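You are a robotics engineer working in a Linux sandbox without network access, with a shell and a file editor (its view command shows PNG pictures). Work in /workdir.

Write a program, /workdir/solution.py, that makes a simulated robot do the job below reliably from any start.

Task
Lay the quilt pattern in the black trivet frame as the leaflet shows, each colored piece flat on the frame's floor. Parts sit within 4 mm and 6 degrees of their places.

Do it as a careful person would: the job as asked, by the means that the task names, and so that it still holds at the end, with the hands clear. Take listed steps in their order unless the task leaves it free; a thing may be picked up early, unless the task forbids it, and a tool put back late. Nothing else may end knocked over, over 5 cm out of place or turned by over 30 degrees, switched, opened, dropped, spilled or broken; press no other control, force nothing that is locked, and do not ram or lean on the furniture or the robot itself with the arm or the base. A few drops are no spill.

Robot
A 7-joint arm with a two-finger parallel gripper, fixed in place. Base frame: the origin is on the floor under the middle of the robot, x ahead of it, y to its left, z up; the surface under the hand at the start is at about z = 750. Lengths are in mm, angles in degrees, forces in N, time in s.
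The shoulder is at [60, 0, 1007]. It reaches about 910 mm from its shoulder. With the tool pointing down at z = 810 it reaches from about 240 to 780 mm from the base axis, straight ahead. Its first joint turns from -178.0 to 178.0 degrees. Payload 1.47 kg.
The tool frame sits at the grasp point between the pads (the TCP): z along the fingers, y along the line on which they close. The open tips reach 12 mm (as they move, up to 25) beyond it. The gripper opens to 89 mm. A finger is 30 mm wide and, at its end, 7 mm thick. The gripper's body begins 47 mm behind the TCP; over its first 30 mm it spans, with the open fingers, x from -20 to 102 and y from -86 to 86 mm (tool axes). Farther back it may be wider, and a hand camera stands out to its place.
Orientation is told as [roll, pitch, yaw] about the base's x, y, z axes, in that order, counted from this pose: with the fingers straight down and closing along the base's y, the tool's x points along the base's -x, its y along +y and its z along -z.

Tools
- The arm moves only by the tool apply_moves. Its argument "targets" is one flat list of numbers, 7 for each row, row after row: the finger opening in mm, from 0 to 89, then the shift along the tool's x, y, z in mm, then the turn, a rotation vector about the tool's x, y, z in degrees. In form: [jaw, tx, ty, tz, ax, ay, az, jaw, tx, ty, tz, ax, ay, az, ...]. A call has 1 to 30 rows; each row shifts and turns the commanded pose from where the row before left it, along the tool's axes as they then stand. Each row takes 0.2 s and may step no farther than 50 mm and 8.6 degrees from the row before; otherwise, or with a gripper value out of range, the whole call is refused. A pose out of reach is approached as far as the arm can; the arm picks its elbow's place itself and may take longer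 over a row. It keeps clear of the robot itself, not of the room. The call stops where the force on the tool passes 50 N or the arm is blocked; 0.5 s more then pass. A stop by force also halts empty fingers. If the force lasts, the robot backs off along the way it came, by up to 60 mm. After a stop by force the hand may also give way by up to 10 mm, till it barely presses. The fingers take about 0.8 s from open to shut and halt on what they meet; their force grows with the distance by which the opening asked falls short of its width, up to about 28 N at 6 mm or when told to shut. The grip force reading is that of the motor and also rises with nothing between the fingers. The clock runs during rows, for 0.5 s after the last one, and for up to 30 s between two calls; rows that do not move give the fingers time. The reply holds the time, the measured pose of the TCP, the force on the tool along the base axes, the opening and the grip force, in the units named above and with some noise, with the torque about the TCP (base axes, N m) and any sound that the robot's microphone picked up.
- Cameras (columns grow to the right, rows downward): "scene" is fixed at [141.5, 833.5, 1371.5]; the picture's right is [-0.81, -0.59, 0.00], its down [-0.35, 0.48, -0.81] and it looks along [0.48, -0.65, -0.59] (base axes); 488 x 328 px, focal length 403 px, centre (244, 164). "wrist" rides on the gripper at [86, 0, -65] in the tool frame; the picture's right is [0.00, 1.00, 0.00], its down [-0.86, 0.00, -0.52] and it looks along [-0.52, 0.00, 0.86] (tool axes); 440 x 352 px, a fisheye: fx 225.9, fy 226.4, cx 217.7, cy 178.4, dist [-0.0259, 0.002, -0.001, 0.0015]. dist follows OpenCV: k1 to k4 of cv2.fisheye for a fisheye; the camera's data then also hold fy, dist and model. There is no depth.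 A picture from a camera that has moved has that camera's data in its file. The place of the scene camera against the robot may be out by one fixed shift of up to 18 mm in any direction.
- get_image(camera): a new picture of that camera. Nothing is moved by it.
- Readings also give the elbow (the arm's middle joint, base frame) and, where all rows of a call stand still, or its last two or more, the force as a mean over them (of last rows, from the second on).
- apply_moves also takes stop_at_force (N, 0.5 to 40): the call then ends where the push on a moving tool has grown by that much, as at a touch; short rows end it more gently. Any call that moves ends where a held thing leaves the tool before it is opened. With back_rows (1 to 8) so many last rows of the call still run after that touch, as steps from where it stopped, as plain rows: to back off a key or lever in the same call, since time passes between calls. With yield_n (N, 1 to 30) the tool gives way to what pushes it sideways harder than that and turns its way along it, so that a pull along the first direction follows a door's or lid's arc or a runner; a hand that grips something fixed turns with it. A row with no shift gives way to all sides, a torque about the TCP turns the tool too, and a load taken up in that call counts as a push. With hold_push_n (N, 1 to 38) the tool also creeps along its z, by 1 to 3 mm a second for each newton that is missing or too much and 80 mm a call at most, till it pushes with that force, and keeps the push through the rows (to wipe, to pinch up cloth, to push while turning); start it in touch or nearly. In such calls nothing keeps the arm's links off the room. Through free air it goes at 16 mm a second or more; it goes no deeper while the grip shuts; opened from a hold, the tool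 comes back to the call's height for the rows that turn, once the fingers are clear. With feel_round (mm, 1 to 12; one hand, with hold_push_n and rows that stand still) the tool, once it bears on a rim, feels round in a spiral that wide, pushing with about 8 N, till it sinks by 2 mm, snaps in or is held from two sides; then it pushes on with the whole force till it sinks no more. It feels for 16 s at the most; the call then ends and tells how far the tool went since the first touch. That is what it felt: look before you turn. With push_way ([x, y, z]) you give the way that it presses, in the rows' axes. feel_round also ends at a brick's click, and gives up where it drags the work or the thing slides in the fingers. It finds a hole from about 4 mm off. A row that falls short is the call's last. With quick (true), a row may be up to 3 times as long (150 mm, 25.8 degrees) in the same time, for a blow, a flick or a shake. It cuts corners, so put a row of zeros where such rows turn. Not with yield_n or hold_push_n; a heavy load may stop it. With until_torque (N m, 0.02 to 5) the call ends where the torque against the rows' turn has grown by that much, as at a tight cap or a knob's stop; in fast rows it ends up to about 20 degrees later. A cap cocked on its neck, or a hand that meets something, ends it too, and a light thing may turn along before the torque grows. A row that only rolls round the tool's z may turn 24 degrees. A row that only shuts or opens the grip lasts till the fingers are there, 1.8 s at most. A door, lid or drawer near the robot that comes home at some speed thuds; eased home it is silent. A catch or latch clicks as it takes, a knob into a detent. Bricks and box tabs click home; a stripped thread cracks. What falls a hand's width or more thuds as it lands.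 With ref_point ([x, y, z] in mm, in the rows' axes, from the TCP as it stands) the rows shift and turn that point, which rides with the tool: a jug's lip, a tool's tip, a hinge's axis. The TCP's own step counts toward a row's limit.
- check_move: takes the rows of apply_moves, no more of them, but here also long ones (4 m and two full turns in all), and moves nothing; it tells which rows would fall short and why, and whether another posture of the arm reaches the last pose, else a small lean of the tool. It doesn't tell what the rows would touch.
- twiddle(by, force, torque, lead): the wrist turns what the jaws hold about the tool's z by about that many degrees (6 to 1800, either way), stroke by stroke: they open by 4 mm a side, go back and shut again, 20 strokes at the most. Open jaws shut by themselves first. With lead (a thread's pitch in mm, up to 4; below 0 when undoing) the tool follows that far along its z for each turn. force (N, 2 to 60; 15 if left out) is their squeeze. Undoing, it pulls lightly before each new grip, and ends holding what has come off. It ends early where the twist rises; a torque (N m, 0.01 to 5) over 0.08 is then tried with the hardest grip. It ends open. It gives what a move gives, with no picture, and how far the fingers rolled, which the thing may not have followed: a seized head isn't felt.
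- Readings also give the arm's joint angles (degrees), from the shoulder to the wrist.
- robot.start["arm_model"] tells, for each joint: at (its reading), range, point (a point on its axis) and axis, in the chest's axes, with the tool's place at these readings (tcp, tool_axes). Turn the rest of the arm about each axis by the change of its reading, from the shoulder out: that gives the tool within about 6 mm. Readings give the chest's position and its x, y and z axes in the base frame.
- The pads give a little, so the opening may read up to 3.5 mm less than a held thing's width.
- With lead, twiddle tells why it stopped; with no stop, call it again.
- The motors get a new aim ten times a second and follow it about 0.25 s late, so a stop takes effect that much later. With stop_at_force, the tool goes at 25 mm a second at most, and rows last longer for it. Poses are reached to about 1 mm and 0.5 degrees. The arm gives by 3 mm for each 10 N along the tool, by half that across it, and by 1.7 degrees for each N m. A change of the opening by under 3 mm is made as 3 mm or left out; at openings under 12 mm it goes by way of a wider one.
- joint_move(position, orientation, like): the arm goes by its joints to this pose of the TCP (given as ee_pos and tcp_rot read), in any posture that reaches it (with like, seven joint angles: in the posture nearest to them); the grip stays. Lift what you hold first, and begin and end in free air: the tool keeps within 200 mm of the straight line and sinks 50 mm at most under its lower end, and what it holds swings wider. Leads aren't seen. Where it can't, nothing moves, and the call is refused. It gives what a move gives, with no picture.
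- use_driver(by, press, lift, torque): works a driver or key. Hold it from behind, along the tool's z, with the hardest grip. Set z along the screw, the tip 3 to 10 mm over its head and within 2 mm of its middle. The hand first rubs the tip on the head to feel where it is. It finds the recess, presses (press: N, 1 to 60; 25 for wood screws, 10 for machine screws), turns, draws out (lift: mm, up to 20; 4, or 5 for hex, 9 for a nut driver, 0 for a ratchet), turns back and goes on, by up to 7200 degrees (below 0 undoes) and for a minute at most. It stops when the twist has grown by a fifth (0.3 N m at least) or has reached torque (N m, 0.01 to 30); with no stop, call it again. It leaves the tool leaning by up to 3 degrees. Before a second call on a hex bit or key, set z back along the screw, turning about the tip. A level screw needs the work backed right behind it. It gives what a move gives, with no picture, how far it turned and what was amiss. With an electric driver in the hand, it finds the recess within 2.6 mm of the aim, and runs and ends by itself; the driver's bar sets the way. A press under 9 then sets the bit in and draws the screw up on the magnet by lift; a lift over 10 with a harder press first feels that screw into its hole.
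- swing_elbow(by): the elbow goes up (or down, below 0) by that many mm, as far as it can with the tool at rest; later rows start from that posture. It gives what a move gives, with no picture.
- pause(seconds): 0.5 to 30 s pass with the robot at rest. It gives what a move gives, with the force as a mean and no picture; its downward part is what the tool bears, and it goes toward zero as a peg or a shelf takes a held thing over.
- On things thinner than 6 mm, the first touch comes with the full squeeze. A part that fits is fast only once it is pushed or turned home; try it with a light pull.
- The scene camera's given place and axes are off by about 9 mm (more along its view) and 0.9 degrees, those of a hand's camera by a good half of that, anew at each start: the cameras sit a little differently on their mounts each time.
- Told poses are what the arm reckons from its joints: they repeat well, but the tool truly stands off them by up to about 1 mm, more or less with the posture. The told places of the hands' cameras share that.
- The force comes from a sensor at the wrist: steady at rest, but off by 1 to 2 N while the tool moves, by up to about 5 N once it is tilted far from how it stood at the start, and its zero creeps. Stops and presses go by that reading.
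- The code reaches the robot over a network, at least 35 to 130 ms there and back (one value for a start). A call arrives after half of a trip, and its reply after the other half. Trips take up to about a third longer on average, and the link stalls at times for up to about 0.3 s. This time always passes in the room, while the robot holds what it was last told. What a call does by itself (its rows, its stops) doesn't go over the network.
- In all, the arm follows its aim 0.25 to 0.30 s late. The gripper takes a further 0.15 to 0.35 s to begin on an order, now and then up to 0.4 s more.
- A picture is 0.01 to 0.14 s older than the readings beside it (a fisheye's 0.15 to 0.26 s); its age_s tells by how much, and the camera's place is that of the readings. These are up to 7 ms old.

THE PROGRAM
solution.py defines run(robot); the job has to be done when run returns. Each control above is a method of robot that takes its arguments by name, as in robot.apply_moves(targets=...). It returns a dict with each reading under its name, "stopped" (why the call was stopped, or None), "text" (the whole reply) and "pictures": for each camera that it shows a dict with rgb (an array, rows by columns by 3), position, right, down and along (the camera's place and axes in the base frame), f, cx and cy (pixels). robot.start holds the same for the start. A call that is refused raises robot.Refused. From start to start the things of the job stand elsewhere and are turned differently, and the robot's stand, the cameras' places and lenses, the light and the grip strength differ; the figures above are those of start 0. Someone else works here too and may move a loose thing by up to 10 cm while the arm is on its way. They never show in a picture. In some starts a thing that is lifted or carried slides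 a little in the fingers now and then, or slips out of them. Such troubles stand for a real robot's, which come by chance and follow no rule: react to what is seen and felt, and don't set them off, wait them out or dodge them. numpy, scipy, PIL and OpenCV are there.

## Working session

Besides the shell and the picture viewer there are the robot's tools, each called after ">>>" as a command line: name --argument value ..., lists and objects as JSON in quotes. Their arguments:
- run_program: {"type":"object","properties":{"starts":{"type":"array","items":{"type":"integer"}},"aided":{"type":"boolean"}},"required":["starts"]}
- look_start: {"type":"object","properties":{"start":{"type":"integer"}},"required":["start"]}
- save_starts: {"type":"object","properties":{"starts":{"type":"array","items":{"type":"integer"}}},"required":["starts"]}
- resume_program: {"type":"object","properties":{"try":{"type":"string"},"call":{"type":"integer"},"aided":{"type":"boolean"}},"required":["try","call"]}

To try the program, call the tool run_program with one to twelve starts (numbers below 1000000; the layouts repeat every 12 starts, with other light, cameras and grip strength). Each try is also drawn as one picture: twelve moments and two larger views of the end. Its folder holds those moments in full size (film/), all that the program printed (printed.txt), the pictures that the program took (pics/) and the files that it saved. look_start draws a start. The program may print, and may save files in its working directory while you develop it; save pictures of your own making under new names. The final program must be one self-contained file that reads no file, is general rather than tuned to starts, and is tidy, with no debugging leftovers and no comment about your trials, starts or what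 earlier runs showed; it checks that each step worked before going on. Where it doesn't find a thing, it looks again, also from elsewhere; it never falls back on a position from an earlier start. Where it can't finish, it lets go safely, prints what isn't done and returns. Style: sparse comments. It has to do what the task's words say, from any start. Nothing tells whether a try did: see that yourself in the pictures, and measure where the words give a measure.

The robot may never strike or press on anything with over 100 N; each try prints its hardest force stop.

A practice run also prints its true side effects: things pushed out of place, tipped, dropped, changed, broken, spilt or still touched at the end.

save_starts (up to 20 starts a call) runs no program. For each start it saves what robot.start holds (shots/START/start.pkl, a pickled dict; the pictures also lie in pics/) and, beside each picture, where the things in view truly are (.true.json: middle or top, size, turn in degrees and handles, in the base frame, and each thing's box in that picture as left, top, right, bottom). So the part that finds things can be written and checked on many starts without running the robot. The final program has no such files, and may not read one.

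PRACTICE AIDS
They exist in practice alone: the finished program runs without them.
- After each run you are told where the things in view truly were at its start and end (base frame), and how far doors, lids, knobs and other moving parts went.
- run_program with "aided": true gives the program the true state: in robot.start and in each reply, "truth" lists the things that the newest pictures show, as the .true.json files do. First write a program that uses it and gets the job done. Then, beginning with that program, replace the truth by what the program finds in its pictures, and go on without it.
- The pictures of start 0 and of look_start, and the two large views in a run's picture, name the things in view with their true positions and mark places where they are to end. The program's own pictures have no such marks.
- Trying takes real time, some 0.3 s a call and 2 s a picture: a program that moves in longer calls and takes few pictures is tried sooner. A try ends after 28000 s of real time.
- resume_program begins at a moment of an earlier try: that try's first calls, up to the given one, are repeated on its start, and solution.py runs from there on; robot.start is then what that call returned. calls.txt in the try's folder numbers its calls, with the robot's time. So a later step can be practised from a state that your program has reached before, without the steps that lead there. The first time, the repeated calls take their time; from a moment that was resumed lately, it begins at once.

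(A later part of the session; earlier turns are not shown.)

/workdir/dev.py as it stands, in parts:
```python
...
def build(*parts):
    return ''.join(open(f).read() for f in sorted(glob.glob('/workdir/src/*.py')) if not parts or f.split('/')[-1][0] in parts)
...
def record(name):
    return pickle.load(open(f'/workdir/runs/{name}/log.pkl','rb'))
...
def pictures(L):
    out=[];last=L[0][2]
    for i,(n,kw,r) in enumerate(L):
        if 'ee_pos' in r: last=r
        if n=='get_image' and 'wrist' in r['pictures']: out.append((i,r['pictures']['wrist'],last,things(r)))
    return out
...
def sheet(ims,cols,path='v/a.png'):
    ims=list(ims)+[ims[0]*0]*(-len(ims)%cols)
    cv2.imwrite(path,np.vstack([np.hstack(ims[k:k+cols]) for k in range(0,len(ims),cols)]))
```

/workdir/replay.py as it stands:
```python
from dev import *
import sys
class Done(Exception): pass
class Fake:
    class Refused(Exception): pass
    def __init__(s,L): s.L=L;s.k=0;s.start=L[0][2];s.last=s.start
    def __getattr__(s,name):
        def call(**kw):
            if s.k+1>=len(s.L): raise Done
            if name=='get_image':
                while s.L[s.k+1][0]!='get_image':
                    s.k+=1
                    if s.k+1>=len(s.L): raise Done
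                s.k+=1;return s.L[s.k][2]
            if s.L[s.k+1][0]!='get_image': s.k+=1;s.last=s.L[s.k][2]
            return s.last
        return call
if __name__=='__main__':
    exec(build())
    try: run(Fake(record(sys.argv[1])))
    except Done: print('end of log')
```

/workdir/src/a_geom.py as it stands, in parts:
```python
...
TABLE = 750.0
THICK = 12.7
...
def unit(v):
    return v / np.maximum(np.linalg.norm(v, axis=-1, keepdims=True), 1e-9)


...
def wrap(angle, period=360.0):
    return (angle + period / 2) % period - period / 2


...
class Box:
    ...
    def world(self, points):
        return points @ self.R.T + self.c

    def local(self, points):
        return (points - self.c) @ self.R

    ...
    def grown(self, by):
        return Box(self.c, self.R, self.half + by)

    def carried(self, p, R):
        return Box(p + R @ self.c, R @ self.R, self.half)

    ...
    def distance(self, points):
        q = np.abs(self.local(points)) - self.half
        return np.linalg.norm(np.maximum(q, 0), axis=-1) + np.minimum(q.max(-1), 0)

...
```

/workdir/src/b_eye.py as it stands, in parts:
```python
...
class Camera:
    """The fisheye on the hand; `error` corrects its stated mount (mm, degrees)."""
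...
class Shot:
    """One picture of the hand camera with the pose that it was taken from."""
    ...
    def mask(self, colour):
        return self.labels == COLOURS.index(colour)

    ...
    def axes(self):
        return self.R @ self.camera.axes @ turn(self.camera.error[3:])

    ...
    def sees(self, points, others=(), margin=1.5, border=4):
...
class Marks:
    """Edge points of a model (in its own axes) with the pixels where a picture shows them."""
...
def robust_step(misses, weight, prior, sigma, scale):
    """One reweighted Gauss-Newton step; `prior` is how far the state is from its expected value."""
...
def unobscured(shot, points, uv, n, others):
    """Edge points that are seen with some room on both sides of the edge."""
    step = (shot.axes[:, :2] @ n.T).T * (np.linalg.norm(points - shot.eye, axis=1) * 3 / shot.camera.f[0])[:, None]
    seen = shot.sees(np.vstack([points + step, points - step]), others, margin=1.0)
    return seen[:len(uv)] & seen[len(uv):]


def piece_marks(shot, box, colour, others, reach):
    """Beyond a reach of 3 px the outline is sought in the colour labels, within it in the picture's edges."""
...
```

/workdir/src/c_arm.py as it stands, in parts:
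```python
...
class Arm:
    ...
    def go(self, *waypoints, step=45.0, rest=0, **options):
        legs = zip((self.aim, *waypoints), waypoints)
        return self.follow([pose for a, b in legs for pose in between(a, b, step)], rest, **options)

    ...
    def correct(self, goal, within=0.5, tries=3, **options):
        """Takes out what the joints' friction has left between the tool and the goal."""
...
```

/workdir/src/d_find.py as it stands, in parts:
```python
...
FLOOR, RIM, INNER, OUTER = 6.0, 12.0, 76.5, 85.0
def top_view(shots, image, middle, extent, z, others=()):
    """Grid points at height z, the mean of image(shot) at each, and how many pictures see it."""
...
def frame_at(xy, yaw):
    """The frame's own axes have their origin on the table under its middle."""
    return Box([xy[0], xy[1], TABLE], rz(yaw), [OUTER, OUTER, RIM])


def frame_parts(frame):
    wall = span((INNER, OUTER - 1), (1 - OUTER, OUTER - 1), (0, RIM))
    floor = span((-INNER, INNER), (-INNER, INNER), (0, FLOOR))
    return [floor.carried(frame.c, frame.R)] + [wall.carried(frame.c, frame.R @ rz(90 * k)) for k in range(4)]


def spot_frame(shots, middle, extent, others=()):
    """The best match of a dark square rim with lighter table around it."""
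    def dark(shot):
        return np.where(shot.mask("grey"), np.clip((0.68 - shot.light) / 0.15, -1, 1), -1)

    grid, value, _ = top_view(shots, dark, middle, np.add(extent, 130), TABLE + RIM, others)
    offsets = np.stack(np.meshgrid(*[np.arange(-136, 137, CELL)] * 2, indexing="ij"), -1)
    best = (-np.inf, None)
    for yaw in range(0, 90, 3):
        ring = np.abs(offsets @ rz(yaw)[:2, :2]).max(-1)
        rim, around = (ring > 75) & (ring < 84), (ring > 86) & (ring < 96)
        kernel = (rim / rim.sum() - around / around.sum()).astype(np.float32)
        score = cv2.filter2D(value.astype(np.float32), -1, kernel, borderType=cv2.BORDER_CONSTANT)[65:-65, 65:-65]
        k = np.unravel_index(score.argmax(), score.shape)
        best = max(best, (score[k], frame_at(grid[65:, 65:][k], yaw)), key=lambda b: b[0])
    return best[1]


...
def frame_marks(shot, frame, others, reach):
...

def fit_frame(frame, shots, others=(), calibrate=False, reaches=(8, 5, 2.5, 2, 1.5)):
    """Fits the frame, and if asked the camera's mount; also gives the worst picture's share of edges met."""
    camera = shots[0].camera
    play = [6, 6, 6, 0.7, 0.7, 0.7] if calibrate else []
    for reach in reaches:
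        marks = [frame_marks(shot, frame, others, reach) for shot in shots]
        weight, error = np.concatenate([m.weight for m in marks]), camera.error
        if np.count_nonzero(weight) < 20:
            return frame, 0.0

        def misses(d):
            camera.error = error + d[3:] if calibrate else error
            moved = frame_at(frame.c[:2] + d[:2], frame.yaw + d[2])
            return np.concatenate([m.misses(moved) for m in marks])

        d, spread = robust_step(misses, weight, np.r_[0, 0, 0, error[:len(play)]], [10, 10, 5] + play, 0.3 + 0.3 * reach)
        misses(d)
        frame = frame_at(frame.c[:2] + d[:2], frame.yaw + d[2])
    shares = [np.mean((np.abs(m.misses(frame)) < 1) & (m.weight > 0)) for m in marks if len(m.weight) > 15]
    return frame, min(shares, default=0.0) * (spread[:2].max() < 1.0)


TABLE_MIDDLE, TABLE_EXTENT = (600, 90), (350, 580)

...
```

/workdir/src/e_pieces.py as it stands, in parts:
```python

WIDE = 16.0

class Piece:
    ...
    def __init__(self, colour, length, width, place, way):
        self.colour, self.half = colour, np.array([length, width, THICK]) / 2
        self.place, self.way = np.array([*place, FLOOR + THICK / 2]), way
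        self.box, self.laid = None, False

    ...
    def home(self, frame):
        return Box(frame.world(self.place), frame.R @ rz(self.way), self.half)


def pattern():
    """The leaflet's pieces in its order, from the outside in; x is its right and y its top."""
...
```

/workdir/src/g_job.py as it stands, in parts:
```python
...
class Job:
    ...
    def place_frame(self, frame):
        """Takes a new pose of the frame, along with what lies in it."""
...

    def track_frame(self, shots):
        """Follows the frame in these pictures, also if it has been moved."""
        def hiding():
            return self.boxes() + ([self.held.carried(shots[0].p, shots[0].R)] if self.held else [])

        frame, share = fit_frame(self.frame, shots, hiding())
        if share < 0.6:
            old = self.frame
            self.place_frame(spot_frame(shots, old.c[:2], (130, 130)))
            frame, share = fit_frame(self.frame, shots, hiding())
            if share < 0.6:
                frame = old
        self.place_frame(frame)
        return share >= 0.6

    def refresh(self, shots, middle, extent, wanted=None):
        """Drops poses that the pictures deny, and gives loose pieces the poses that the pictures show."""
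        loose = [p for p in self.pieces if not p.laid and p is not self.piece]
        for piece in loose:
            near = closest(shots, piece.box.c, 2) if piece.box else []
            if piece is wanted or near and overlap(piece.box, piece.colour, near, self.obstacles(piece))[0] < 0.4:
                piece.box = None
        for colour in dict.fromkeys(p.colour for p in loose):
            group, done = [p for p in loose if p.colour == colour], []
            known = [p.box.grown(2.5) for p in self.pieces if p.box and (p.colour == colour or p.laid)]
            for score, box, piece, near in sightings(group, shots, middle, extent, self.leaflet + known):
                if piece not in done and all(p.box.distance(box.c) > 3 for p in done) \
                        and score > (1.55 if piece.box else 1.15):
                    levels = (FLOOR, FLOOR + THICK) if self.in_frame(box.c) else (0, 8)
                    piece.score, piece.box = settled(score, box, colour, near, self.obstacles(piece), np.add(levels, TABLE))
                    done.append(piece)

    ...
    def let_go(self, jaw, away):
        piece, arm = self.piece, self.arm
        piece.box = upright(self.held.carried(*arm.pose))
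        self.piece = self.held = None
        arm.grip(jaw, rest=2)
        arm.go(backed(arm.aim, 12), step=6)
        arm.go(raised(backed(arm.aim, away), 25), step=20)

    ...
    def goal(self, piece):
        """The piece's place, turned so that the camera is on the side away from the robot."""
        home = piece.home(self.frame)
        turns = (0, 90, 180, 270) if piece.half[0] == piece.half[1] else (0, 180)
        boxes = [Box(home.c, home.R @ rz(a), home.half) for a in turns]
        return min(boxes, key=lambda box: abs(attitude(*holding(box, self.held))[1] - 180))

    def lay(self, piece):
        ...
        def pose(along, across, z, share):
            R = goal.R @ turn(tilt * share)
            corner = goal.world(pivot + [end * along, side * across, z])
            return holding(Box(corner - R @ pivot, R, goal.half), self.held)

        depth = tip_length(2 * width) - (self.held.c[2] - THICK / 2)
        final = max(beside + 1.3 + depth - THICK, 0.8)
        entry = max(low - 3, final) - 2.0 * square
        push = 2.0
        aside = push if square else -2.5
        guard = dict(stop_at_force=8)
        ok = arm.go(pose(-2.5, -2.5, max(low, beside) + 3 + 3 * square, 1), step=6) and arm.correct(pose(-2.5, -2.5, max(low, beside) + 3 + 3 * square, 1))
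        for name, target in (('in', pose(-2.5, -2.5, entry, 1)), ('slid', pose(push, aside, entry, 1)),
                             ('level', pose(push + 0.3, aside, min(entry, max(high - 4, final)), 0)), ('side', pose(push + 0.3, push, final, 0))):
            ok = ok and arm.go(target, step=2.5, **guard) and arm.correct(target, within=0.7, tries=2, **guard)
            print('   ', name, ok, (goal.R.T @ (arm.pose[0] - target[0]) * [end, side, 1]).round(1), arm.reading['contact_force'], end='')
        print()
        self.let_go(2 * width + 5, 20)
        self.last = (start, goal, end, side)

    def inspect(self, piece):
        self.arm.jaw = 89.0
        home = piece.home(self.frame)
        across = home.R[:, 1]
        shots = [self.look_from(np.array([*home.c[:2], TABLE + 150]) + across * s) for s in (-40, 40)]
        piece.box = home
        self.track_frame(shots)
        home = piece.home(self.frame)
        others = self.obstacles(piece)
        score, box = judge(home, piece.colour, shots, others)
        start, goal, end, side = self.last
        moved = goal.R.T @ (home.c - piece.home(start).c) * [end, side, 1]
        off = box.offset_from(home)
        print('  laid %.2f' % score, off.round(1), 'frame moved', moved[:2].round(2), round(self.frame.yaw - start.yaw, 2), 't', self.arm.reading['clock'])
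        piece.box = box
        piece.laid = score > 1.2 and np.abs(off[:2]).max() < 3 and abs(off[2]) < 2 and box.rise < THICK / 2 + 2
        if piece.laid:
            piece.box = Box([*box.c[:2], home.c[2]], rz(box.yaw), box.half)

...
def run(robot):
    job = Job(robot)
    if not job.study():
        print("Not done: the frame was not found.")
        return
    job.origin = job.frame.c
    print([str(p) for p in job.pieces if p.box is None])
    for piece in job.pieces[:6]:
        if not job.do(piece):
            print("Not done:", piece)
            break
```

View /workdir/v/a.png

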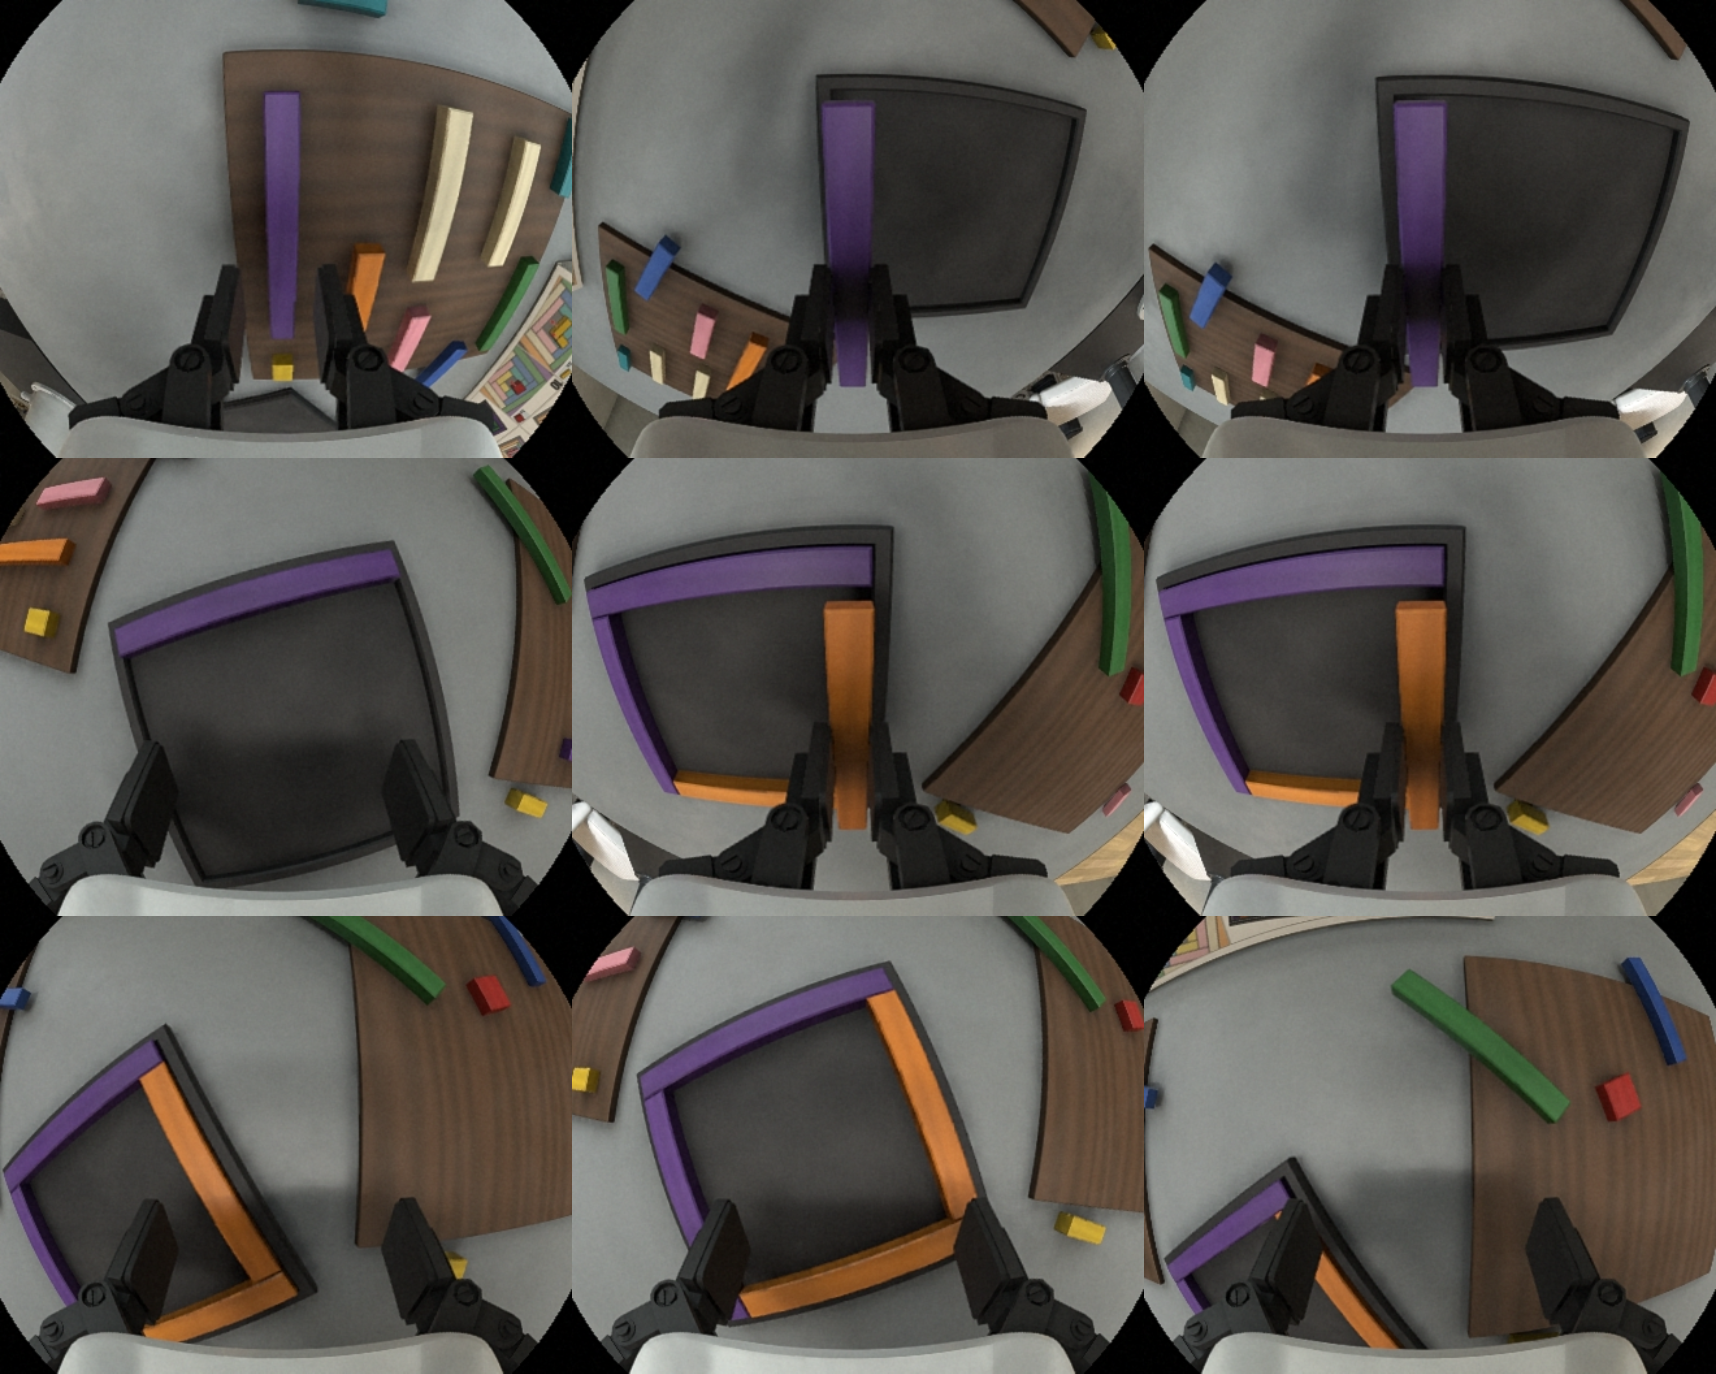

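```bash
cd /workdir && python3 - <<'E'
from dev import *
L=record('009_start1');P=pictures(L);print(len(P))
sheet([cv2.resize(P[k][1]['rgb'][...,::-1],None,fx=1.9,fy=1.9,interpolation=cv2.INTER_CUBIC) for k in [62,63,64,65]],2)
for k in range(58,68): print(k,P[k][0],P[k][2]['ee_pos'],P[k][2]['clock'])
E
```

```text
77
58 220 [658.4, -40.0, 827.5] 281.2
59 230 [524.3, 125.7, 845.5] 294.1
60 232 [524.4, 125.7, 845.5] 295.7
61 234 [524.4, 125.7, 845.5] 297.4
62 236 [523.6, 126.9, 814.0] 298.9
63 238 [523.7, 126.9, 814.1] 300.5
64 240 [523.7, 126.9, 814.1] 302.1
65 259 [448.9, 95.1, 802.0] 324.3
66 261 [494.7, 127.3, 801.9] 325.9
67 263 [422.7, 89.3, 817.5] 328.3
```

View /workdir/v/a.png

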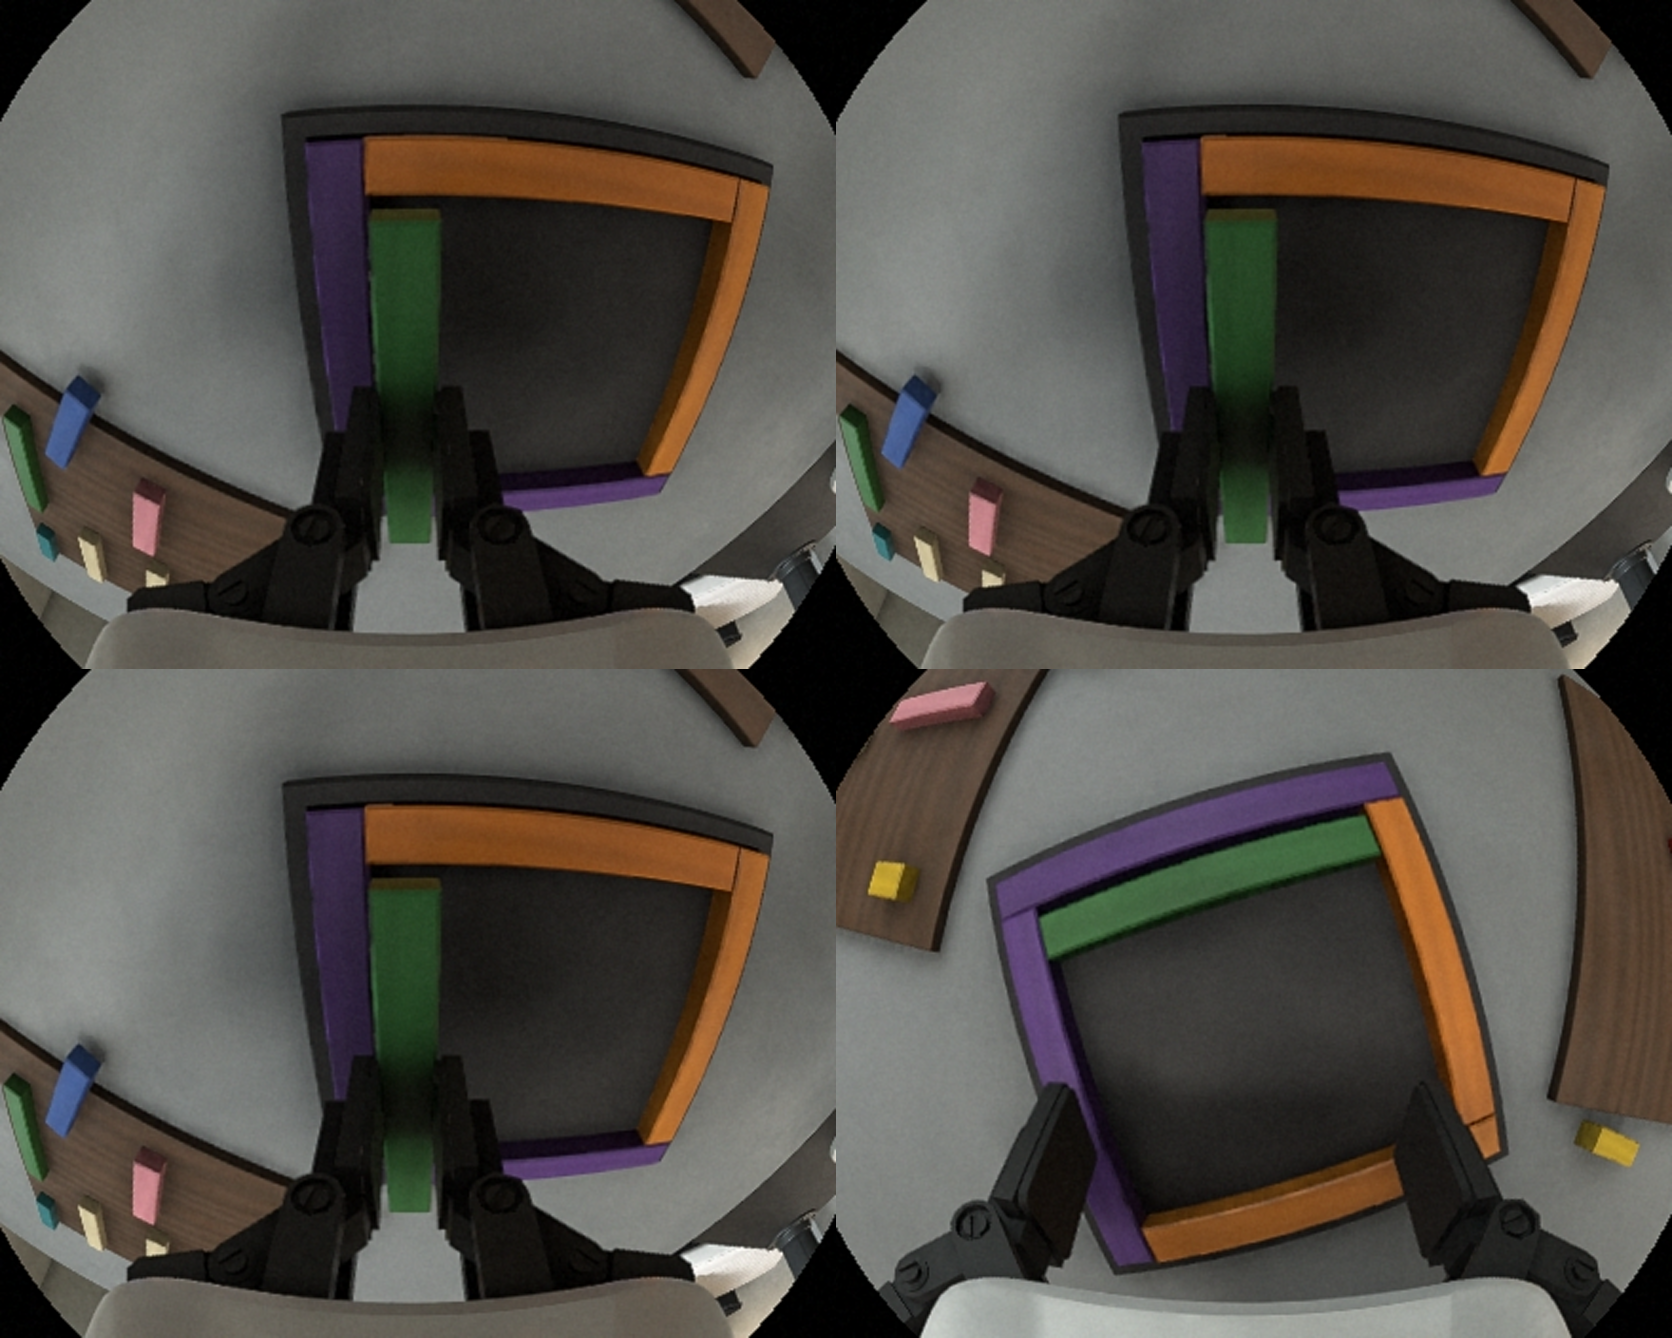

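```bash
cd /workdir
python3 - <<'E'
s=open('src/b_eye.py').read()
s=s.replace('''    seen = shot.sees(np.vstack([points + step, points - step]), others, margin=1.0)
''','''    points = points + 3 * unit(shot.eye - points)
    seen = shot.sees(np.vstack([points + step, points - step]), others, margin=1.0)
''')
open('src/b_eye.py','w').write(s)
s=open('src/d_find.py').read()
s=s.replace('''    """The best match of a dark square rim with lighter table around it."""
    def dark(shot):
        return np.where(shot.mask("grey"), np.clip((0.68 - shot.light) / 0.15, -1, 1), -1)

    grid, value, _ = top_view(shots, dark, middle, np.add(extent, 130), TABLE + RIM, others)
''','''    """The best match of a square border, dark or in the outer logs' colours, with lighter table around it."""
    def dark(shot):
        value = np.where(shot.mask("grey"), np.clip((0.68 - shot.light) / 0.15, -1, 1), -1)
        return np.where(shot.mask("purple") | shot.mask("orange"), 1, value)

    grid, value, _ = top_view(shots, dark, middle, np.add(extent, 130), TABLE + RIM, others)
''').replace("(ring > 75) & (ring < 84)","(ring > 70) & (ring < 84)")
old=s[s.index("def fit_frame("):s.index("TABLE_MIDDLE, TABLE_EXTENT =")]
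new='''def quilt_marks(shot, frame, laid, others, reach):
    """Edges of the frame and of the pieces laid in it, all in the frame's axes."""
    boxes = [piece.home(frame) for piece in laid]
    parts = [frame_marks(shot, frame, boxes + others, reach)]
    for piece, box in zip(laid, boxes):
        hiding = [b for b in boxes + frame_parts(frame)[1:] if b is not box and b.distance(box.c) < 70]
        parts.append(piece_marks(shot, box, piece.colour, hiding + others, reach))
        parts[-1].points = frame.local(box.world(parts[-1].points))
    return Marks(shot, *(np.concatenate([getattr(m, k) for m in parts]) for k in ("points", "uv", "n", "weight")))


def fit_frame(frame, shots, laid=(), others=(), calibrate=False, reaches=(9, 5, 2.5, 2, 1.5)):
    """Fits the frame, and if asked the camera's mount; also gives the worst picture's share of edges met."""
    camera = shots[0].camera
    play = [6, 6, 6, 0.7, 0.7, 0.7] if calibrate else []
    for reach in reaches:
        marks = [quilt_marks(shot, frame, laid, list(others), reach) for shot in shots]
        weight, error = np.concatenate([m.weight for m in marks]), camera.error
        if np.count_nonzero(weight) < 20:
            return frame, 0.0

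        def misses(d):
            camera.error = error + d[3:] if calibrate else error
            moved = frame_at(frame.c[:2] + d[:2], frame.yaw + d[2])
            return np.concatenate([m.misses(moved) for m in marks])

        d, spread = robust_step(misses, weight, np.r_[0, 0, 0, error[:len(play)]], [10, 10, 5] + play, 0.3 + 0.3 * reach)
        misses(d)
        frame = frame_at(frame.c[:2] + d[:2], frame.yaw + d[2])
    shares = [np.mean((np.abs(m.misses(frame)) < 1) & (m.weight > 0)) for m in marks if len(m.weight) > 15]
    return frame, min(shares, default=0.0) * (spread[:2].max() < 1.0)


'''
s=s.replace(old,new)
open('src/d_find.py','w').write(s)
s=open('src/e_pieces.py').read()
s=s.replace("self.place, self.way = np.array([*place, FLOOR + THICK / 2]), way","self.place, self.way = np.array([*place, FLOOR + THICK / 2]), way\n        self.place[1 - way // 90] += SLACK * np.sign(place[1 - way // 90])").replace("WIDE = 16.0","WIDE, SLACK = 16.0, 0.4")
open('src/e_pieces.py','w').write(s)
s=open('src/g_job.py').read()
old=s[s.index("    def track_frame("):s.index("    def refresh(")]
new='''    def track_frame(self, shots):
        """Follows the frame in these pictures, also if it has been moved."""
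        laid = [p for p in self.pieces if p.laid]
        others = self.boxes(*laid) + ([self.held.carried(shots[0].p, shots[0].R)] if self.held else [])
        frame, share = fit_frame(self.frame, shots, laid, others)
        if share < 0.65:
            guess = spot_frame(shots, self.frame.c[:2], (130, 130))
            guess = frame_at(guess.c, self.frame.yaw + wrap(guess.yaw - self.frame.yaw, 90))
            frame, share = max((frame, share), fit_frame(guess, shots, laid, others), key=lambda fit: fit[1])
        print('  frame %.2f' % share, (frame.c - self.frame.c)[:2].round(1), round(frame.yaw - self.frame.yaw, 2), end='')
        if share > 0.5:
            self.place_frame(frame)
        return share > 0.5

'''
s=s.replace(old,new)
old=s[s.index("        push = 2.0\n"):s.index("        self.let_go(2 * width + 5, 20)")]
new='''        guard = dict(step=2.5, stop_at_force=12)
        above = pose(-2.5, -2.5, max(low, beside) + 3 + 3 * square, 1)
        arm.go(above, step=6)
        arm.correct(above, within=0.7)
        zero = np.array(arm.reading["contact_force"])
        inside = pose(-2.5, -2.5, entry, 1)
        ok = arm.go(inside, step=2.5, stop_at_force=4) and arm.correct(inside, stop_at_force=4)
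        bias = arm.aim[0] - inside[0], arm.aim[1] @ inside[1].T

        def move(*state):
            p, R = pose(*state)
            done = arm.go((p + bias[0], bias[1] @ R), **guard)
            push = goal.R.T @ (zero - arm.reading["contact_force"]) * [end, side, -1]
            at = goal.local(self.held.carried(*arm.pose).world(pivot)) - pivot
            print('     ', np.round(state, 1), done, (at * [end, side, 1]).round(1), push.round(1))
            return push if done else None

        def slide(k, state, force, sign=1):
            for offset in np.arange(0.3, 5, 0.7) * sign:
                state[k] = offset
                push = move(*state)
                if push is None or push[k] * sign > force:
                    break
            return offset - (0 if push is None else push[k] / 7)

        if ok:
            along = slide(0, [0, -2.5, entry, 1], 1.5)
            across = slide(1, [along, 0, entry, 1], 2.5) if square else -2.5
            move(along, across, min(entry, max(high - 4, final)), 0)
            move(along - 0.2, across - 0.2, final, 0)
            if not square:
                slide(0, [0, -2.5, final, 0], 1.5, -1)
                move(along - 0.3, across, final, 0)
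                slide(1, [along - 0.3, 0, final, 0], 4.5)
'''
s=s.replace(old,new).replace("job.pieces[:6]","job.pieces")
s=s.replace('''        piece.box = home
        self.track_frame(shots)''','''        piece.box = home.grown(1)
        self.track_frame(shots)''')
open('src/g_job.py','w').write(s)
E
python3 mk.py all rec.py; cat > t11.py <<'E'
from dev import *
exec(build())
L=record('009_start1');PP=pictures(L);cam=Camera(L[0][2]);cam.error=np.array([-2.02,2.19,-3.62,0.27,0.2,0.42])
P=pattern();F=frame_at((481,101),-60)
import time
for k,n in [(53,4),(54,4),(55,4),(59,4),(62,4),(65,4),(66,4)]:
    sh=Shot(cam,*PP[k][1:3]);t=time.time()
    G=spot_frame([sh],F.c[:2],(130,130));G=frame_at(G.c,-60+wrap(G.yaw+60,90));t1=time.time()
    f,q=fit_frame(G,[sh],P[:n]);f0,q0=fit_frame(frame_at((485,105),-61),[sh],P[:n])
    print(k,G.c[:2],G.yaw,f.c[:2],round(f.yaw,2),round(q,2),f0.c[:2],round(q0,2),t1-t,time.time()-t1)
E
python3 t11.py
```

```text
53 [481. 101.] -59.99999999999999 [481.79 100.5 ] -59.51 0.8 [481.79 100.5 ] 0.81 0.15531229972839355 0.12125825881958008
54 [481.  97.] -59.99999999999999 [481.08 100.44] -59.43 0.95 [481.08 100.44] 0.95 0.14801359176635742 0.12073826789855957
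55 [479.  99.] -59.99999999999999 [481.42 100.62] -59.53 0.93 [481.42 100.62] 0.93 0.14706897735595703 0.12096142768859863
59 [485.  99.] -59.99999999999999 [481.25 101.3 ] -59.48 0.9 [481.25 101.3 ] 0.9 0.1517808437347412 0.12322688102722168
62 [485.  99.] -59.99999999999999 [481.14 101.31] -59.47 0.94 [481.14 101.31] 0.94 0.1474900245666504 0.11965775489807129
65 [479.  99.] -59.99999999999999 [481.19 100.77] -59.49 0.94 [481.19 100.77] 0.94 0.14718961715698242 0.12141251564025879
66 [481. 101.] -59.99999999999999 [481.59 100.88] -59.5 0.88 [481.59 100.88] 0.88 0.14724230766296387 0.11280059814453125
```

>>> run_program --starts '[1]'

```text
start 1: the program ran to its end; ended at 351 s after 263 calls; force stops 0; side effects: none; picture: runs/010_start1/film.png
truly, at the start (base frame, mm): trivet frame middle [481.0, 102.0, 756.0], turned -150.0 degrees; square inlay block middle [632.0, -130.0, 764.0], turned -157.0 degrees; short inlay log middle [504.0, 274.0, 764.0], turned -90.0 degrees; long inlay log middle [461.0, -85.0, 758.0], turned 81.0 degrees; short inlay log middle [531.0, 523.0, 756.0], turned 175.0 degrees; long inlay log middle [706.0, 461.0, 764.0], turned 86.0 degrees; short inlay log middle [548.0, -303.0, 761.0], turned -133.0 degrees; long inlay log middle [602.0, 299.0, 764.0], turned -90.0 degrees; short inlay log middle [655.0, 247.0, 764.0], turned -107.0 degrees; long inlay log middle [705.0, -185.0, 764.0], turned -161.0 degrees; short inlay log middle [650.0, 421.0, 764.0], turned -90.0 degrees; long inlay log middle [590.0, 420.0, 764.0], turned -89.0 degrees; short inlay log middle [700.0, 323.0, 764.0], turned -90.0 degrees; long inlay log middle [660.0, -40.0, 764.0], turned -132.0 degrees; short inlay log middle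 [553.0, 330.0, 764.0], turned -90.0 degrees; long inlay log middle [589.0, -189.0, 764.0], turned -90.0 degrees
truly, at the end (base frame, mm): trivet frame middle [481.0, 102.0, 756.0], turned -150.0 degrees; square inlay block middle [632.0, -130.0, 764.0], turned -157.0 degrees; short inlay log middle [504.0, 274.0, 764.0], turned -90.0 degrees; long inlay log middle [461.0, -85.0, 758.0], turned 81.0 degrees; short inlay log middle [531.0, 523.0, 756.0], turned 175.0 degrees; long inlay log middle [706.0, 461.0, 764.0], turned 86.0 degrees; short inlay log middle [548.0, -303.0, 761.0], turned -133.0 degrees; long inlay log middle [602.0, 299.0, 764.0], turned -90.0 degrees; short inlay log middle [655.0, 247.0, 764.0], turned -107.0 degrees; long inlay log middle [705.0, -185.0, 764.0], turned -161.0 degrees; short inlay log middle [650.0, 421.0, 764.0], turned -90.0 degrees; long inlay log middle [590.0, 420.0, 764.0], turned -89.0 degrees; short inlay log middle [700.0, 323.0, 764.0], turned -90.0 degrees; long inlay log middle [660.0, -40.0, 764.0], turned -132.0 degrees; short inlay log middle [549.0, 198.0, 770.0], turned -154.0 degrees; long inlay log middle [426.0, 61.0, 762.0], turned -60.0 degrees
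  [ 0.3 -2.5  9.7  1. ] True [-0.7 -1.9  9.5] [ 0.   0.2 -0.4]
      [ 1.  -2.5  9.7  1. ] True [ 0.5 -1.7  9.6] [ 0.   0.1 -0.4]
      [ 1.7 -2.5  9.7  1. ] True [ 0.8 -1.8  9.4] [2.  0.2 0.3]
      [ 1.4 -2.5  2.   0. ] True [ 0.4 -2.1  2.6] [ 0.6  0.2 -0.4]
      [ 1.2 -2.7  0.8  0. ] True [ 0.3 -2.   1.7] [ 0.5  0.3 -0.3]
      [-0.3 -2.5  0.8  0. ] True [-0.1 -2.   1.5] [-0.7  0.  -0.6]
      [-1.  -2.5  0.8  0. ] True [-0.2 -2.1  2. ] [-2.9  0.3 -0.3]
      [ 1.1 -2.5  0.8  0. ] True [ 0.3 -1.9  0.4] [-0.3  0.2 -0. ]
      [1.1 0.3 0.8 0. ] True [0.4 0.  1. ] [ 0.1  0.6 -0.3]
      [1.1 1.  0.8 0. ] True [ 0.4 -0.   0.8] [-0.1  2.1 -0.2]
      [1.1 1.7 0.8 0. ] True [ 0.3 -0.   0.8] [-0.1  3.3 -0.3]
      [1.1 2.4 0.8 0. ] True [0.3 0.  0.8] [ 0.   4.7 -0.5]
  frame 0.92 [-0.3  0.1] 0.1  laid 1.65 [ 1.  -0.1 -0.2 -0.   0.3 -0.2] frame moved [-0.36  0.23] 0.1 t 173.5
pick orange 136 mm piece score 1.75 [ 588.9 -189.2  764.3] 90 0 true True lean [ 0. -0.  0.] 109 fill 1.00 0.00
  width 15.6 err [0.2 0.5 0.5] [-0.1, -0.6, -0.2] held [ 0.6  0.  27.5]
  frame 0.87 [0.3 0.1] -0.19  held 0.93 [-0.01 -0.25  0.36  0.05  0.12 -0.06]
  frame 0.96 [-0.3 -0. ] 0.01  held 0.94 [ 0.01 -0.01  0.06  0.02 -0.03  0.01]
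      [ 0.3 -2.5  3.   1. ] True [-0.5 -2.3  2. ] [0.2 0.2 0.1]
      [ 1.  -2.5  3.   1. ] True [ 0.5 -2.1  2.2] [0.8 0.1 0.4]
      [ 1.7 -2.5  3.   1. ] True [ 0.5 -2.1  2.1] [2.8 0.1 1.3]
      [ 1.3 -2.5  3.   0. ] True [ 0.8 -2.1  2.1] [ 1.8 -0.6  0.8]
      [ 1.1 -2.7  0.8  0. ] True [ 0.8 -2.9  0.2] [0.5 0.1 0.4]
      [-0.3 -2.5  0.8  0. ] True [-0.2 -2.9  0.3] [-0.3 -0.1  0.1]
      [-1.  -2.5  0.8  0. ] True [-0.3 -2.9  0.4] [-2.5 -0.3  0.2]
      [ 1.  -2.5  0.8  0. ] True [ 0.8 -2.7  0.2] [ 0.  -0.1 -0. ]
      [1.  0.3 0.8 0. ] True [ 0.6 -0.2  0.3] [0.2 1.4 0.1]
      [1.  1.  0.8 0. ] True [ 0.6 -0.2  0.3] [ 0.3  2.8 -0.7]
      [1.  1.7 0.8 0. ] True [ 0.7 -0.2  0.6] [ 0.4  4.5 -1.2]
  frame 0.96 [ 0.1 -0.3] 0.25  laid 1.85 [ 0.2  0.3 -0.6  0.1 -0.1 -0. ] frame moved [0.63 0.04] 0.25 t 220.1
pick orange 120 mm piece score 1.78 [552.7 330.  764.3] 90 0 true True lean [-0. -0.  0.] 237 fill 1.00 0.01
  width 15.6 err [-0.8 -0.5 -0.2] [-0.1, -0.2, 0.3] held [ 0.5  0.  26.9]
  lost stopped in row 6: the held thing left the tool; the commanded pose is now the measured one
  frame 0.91 [0.4 0.4] 0.04  frame 0.81 [-0.2  0. ] -0.03  frame 0.88 [0.2 0.1] -0.0  frame 0.88 [-0.1 -0.3] 0.04  frame 0.70 [-0.1  0.5] -0.01Not done: orange 120 mm piece
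```

```bash
cd /workdir && head -22 runs/010_start1/printed.txt; python3 - <<'E'
from dev import *
L=record('010_start1');P=pictures(L);print(len(P))
k=[i for i,(n,kw,r) in enumerate(L) if r.get('stopped')];print(k)
for i in range(k[-1]-5,k[-1]+2): print(i,L[i][0],len(L[i][1].get('targets',[]))//7,L[i][2].get('text'))
j=[n for n,p in enumerate(P) if p[0]>k[-1]][0]
sheet([P[n][1]['rgb'][...,::-1] for n in range(j,j+12)],4)
E
```

```text
calibrated 0.8691275167785235 [-1.95  2.25 -3.6   0.25  0.18  0.4 ] [481.1 101.8 750. ] -60.2
[]
pick purple 152 mm piece score 1.81 [503.4 395.9 764.3] 90 0 true True lean [-0.  0.  0.] 229 fill 1.00 0.00
  width 15.6 err [ 0.2 -0.4 -0.4] [-0.4, -0.1, -0.2] held [ 0.5 -0.  26.7]
  frame 0.93 [ 0.5 -0. ] -0.12  held 0.81 [ 0.24 -0.22  0.07  0.01  0.16 -0.06]
  frame 0.84 [-0.1 -0.3] -0.01  held 0.82 [-0.11  0.02 -0.07 -0.01  0.09 -0.06]
      [ 0.3 -2.5  3.   1. ] True [ 0.5 -2.2  2.9] [ 0.3 -0.1  0.2]
      [ 1.  -2.5  3.   1. ] True [ 0.3 -2.3  2.9] [ 0.4 -0.1  0.2]
      [ 1.7 -2.5  3.   1. ] True [ 0.8 -2.2  2.9] [ 1.4 -0.   0.3]
      [ 2.4 -2.5  3.   1. ] True [ 1.2 -2.7  2.9] [ 2.8 -0.4 -0. ]
      [ 2.  -2.5  2.   0. ] True [ 0.8 -3.1  2.4] [ 3.1 -0.2  0.4]
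      [ 1.8 -2.7  0.8  0. ] True [ 0.8 -3.1  1.2] [ 3.  -0.5  1.1]
      [-0.3 -2.5  0.8  0. ] True [ 0.3 -3.6  0.6] [-0.1 -0.  -0.1]
      [-1.  -2.5  0.8  0. ] True [ 0.3 -2.4  0.8] [-2.1  0.4  0.4]
      [ 1.7 -2.5  0.8  0. ] True [ 0.9 -3.5  0.5] [ 0.6 -0.   0.3]
      [1.7 0.3 0.8 0. ] True [ 0.9 -0.8  0.2] [ 2.3  1.2 -0. ]
      [1.7 1.  0.8 0. ] True [ 1.  -0.4  0.1] [2.1 2.4 0.7]
      [1.7 1.7 0.8 0. ] True [ 1.  -0.5  0.3] [1.8 4.8 1.7]
  frame 0.93 [-0.6  0.3] 0.1  laid 1.78 [-0.   0.2 -0.9  0.3  0.3  0.1] frame moved [ 0.64 -0.38] 0.1 t 125.0
pick purple 136 mm piece score 1.90 [ 504.7 -179.1  764.3] 88 0 true True lean [ 0. -0.  0.] 110 fill 1.00 0.00
  width 15.6 err [ 0.1 -0.5 -0.1] [-0.5, -0.1, 0.0] held [-0.3  0.  27. ]
  frame 0.91 [ 0.3 -0.1] 0.0  held 0.88 [-0.01 -0.24 -0.15  0.04  0.32 -0.14]
86
[179]
174 apply_moves 1 clock: 233.8
ee_pos: [552.5, 331.1, 792.1]
tcp_rot: [0.1, 0.0, -89.9]
contact_force: [0.0, 0.0, -0.1]
moment: [0.01, 0.01, -0.01]
gripper_width: 29.5
grip_force: 0.0
joint angles: [166.6, -59.6, -115.1, 93.3, -58.2, 66.7, -23.8]
elbow: [328.0, -14.9, 1135.8]
joints allow a turn about the tool's z of: [200.0, -150.0]
chest position: [-0.1, 0.1, 1007.2]
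chest axes: [[1.0, 0.0, 0.0], [0.0, 1.0, 0.0], [0.0, 0.0, 1.0]]
175 apply_moves 1 clock: 234.7
ee_pos: [551.9, 329.5, 791.1]
tcp_rot: [0.1, 0.1, -89.4]
contact_force: [-0.2, -0.1, 0.0]
moment: [0.02, -0.01, -0.01]
gripper_width: 29.5
grip_force: 0.0
joint angles: [166.3, -59.6, -115.0, 93.6, -58.4, 66.6, -24.3]
elbow: [328.0, -15.8, 1135.8]
joints allow a turn about the tool's z of: [200.0, -150.0]
chest position: [-0.1, 0.1, 1007.2]
chest axes: [[1.0, 0.0, 0.0], [0.0, 1.0, 0.0], [0.0, 0.0, 1.0]]
176 apply_moves 1 clock: 235.9
ee_pos: [551.9, 329.5, 791.2]
tcp_rot: [0.1, 0.1, -89.4]
contact_force: [-0.1, -0.2, 0.3]
mean force: [-0.05, -0.1, -0.06]
moment: [0.03, 0.0, -0.01]
gripper_width: 15.6
grip_force: 27.9
joint angles: [166.3, -59.6, -115.0, 93.6, -58.4, 66.6, -24.3]
elbow: [328.0, -15.8, 1135.8]
joints allow a turn about the tool's z of: [200.0, -150.0]
chest position: [-0.1, 0.1, 1007.2]
chest axes: [[1.0, 0.0, 0.0], [0.0, 1.0, 0.0], [0.0, 0.0, 1.0]]
177 apply_moves 2 clock: 236.9
ee_pos: [552.1, 329.8, 799.8]
tcp_rot: [0.1, 0.1, -89.4]
contact_force: [0.0, 0.1, -0.5]
moment: [0.0, 0.0, 0.0]
gripper_width: 15.6
grip_force: 27.8
joint angles: [166.0, -59.0, -114.3, 93.4, -57.8, 67.4, -24.5]
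elbow: [325.9, -16.9, 1139.0]
joints allow a turn about the tool's z of: [200.0, -150.0]
chest position: [-0.1, 0.1, 1007.2]
chest axes: [[1.0, 0.0, 0.0], [0.0, 1.0, 0.0], [0.0, 0.0, 1.0]]
178 apply_moves 2 clock: 238.0
ee_pos: [552.2, 329.0, 825.4]
tcp_rot: [0.1, 0.1, -89.4]
contact_force: [-0.2, 0.0, -0.1]
moment: [0.0, -0.04, -0.01]
gripper_width: 15.6
grip_force: 27.8
joint angles: [165.6, -56.1, -113.4, 93.0, -54.8, 68.9, -25.9]
elbow: [318.9, -17.0, 1153.0]
joints allow a turn about the tool's z of: [210.0, -150.0]
chest position: [-0.1, 0.1, 1007.2]
chest axes: [[1.0, 0.0, 0.0], [0.0, 1.0, 0.0], [0.0, 0.0, 1.0]]
179 apply_moves 11 clock: 239.7
ee_pos: [528.7, 154.6, 836.9]
tcp_rot: [0.0, 0.1, -124.2]
contact_force: [-0.4, 0.0, 0.1]
moment: [0.01, -0.02, 0.0]
gripper_width: 0.0
grip_force: 22.3
joint angles: [132.1, -42.1, -105.7, 118.3, -48.7, 59.1, -4.2]
elbow: [235.9, -120.0, 1215.1]
joints allow a turn about the tool's z of: [200.0, -180.0]
chest position: [-0.1, 0.1, 1007.2]
chest axes: [[1.0, 0.0, 0.0], [0.0, 1.0, 0.0], [0.0, 0.0, 1.0]]
stopped in row 6: the held thing left the tool; the commanded pose is now the measured one
180 apply_moves 13 clock: 243.0
ee_pos: [488.4, 95.0, 881.6]
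tcp_rot: [0.1, 29.9, -167.4]
contact_force: [0.3, 0.0, -0.1]
mean force: [-0.01, -0.14, -0.03]
moment: [0.04, 0.03, -0.03]
gripper_width: 88.8
grip_force: 0.1
joint angles: [74.3, -22.0, -70.3, 151.1, -68.1, 15.5, 50.6]
elbow: [82.0, -102.9, 1285.0]
joints allow a turn about the tool's z of: [230.0, -230.0]
chest position: [-0.1, 0.1, 1007.2]
chest axes: [[1.0, 0.0, 0.0], [0.0, 1.0, 0.0], [0.0, 0.0, 1.0]]
```

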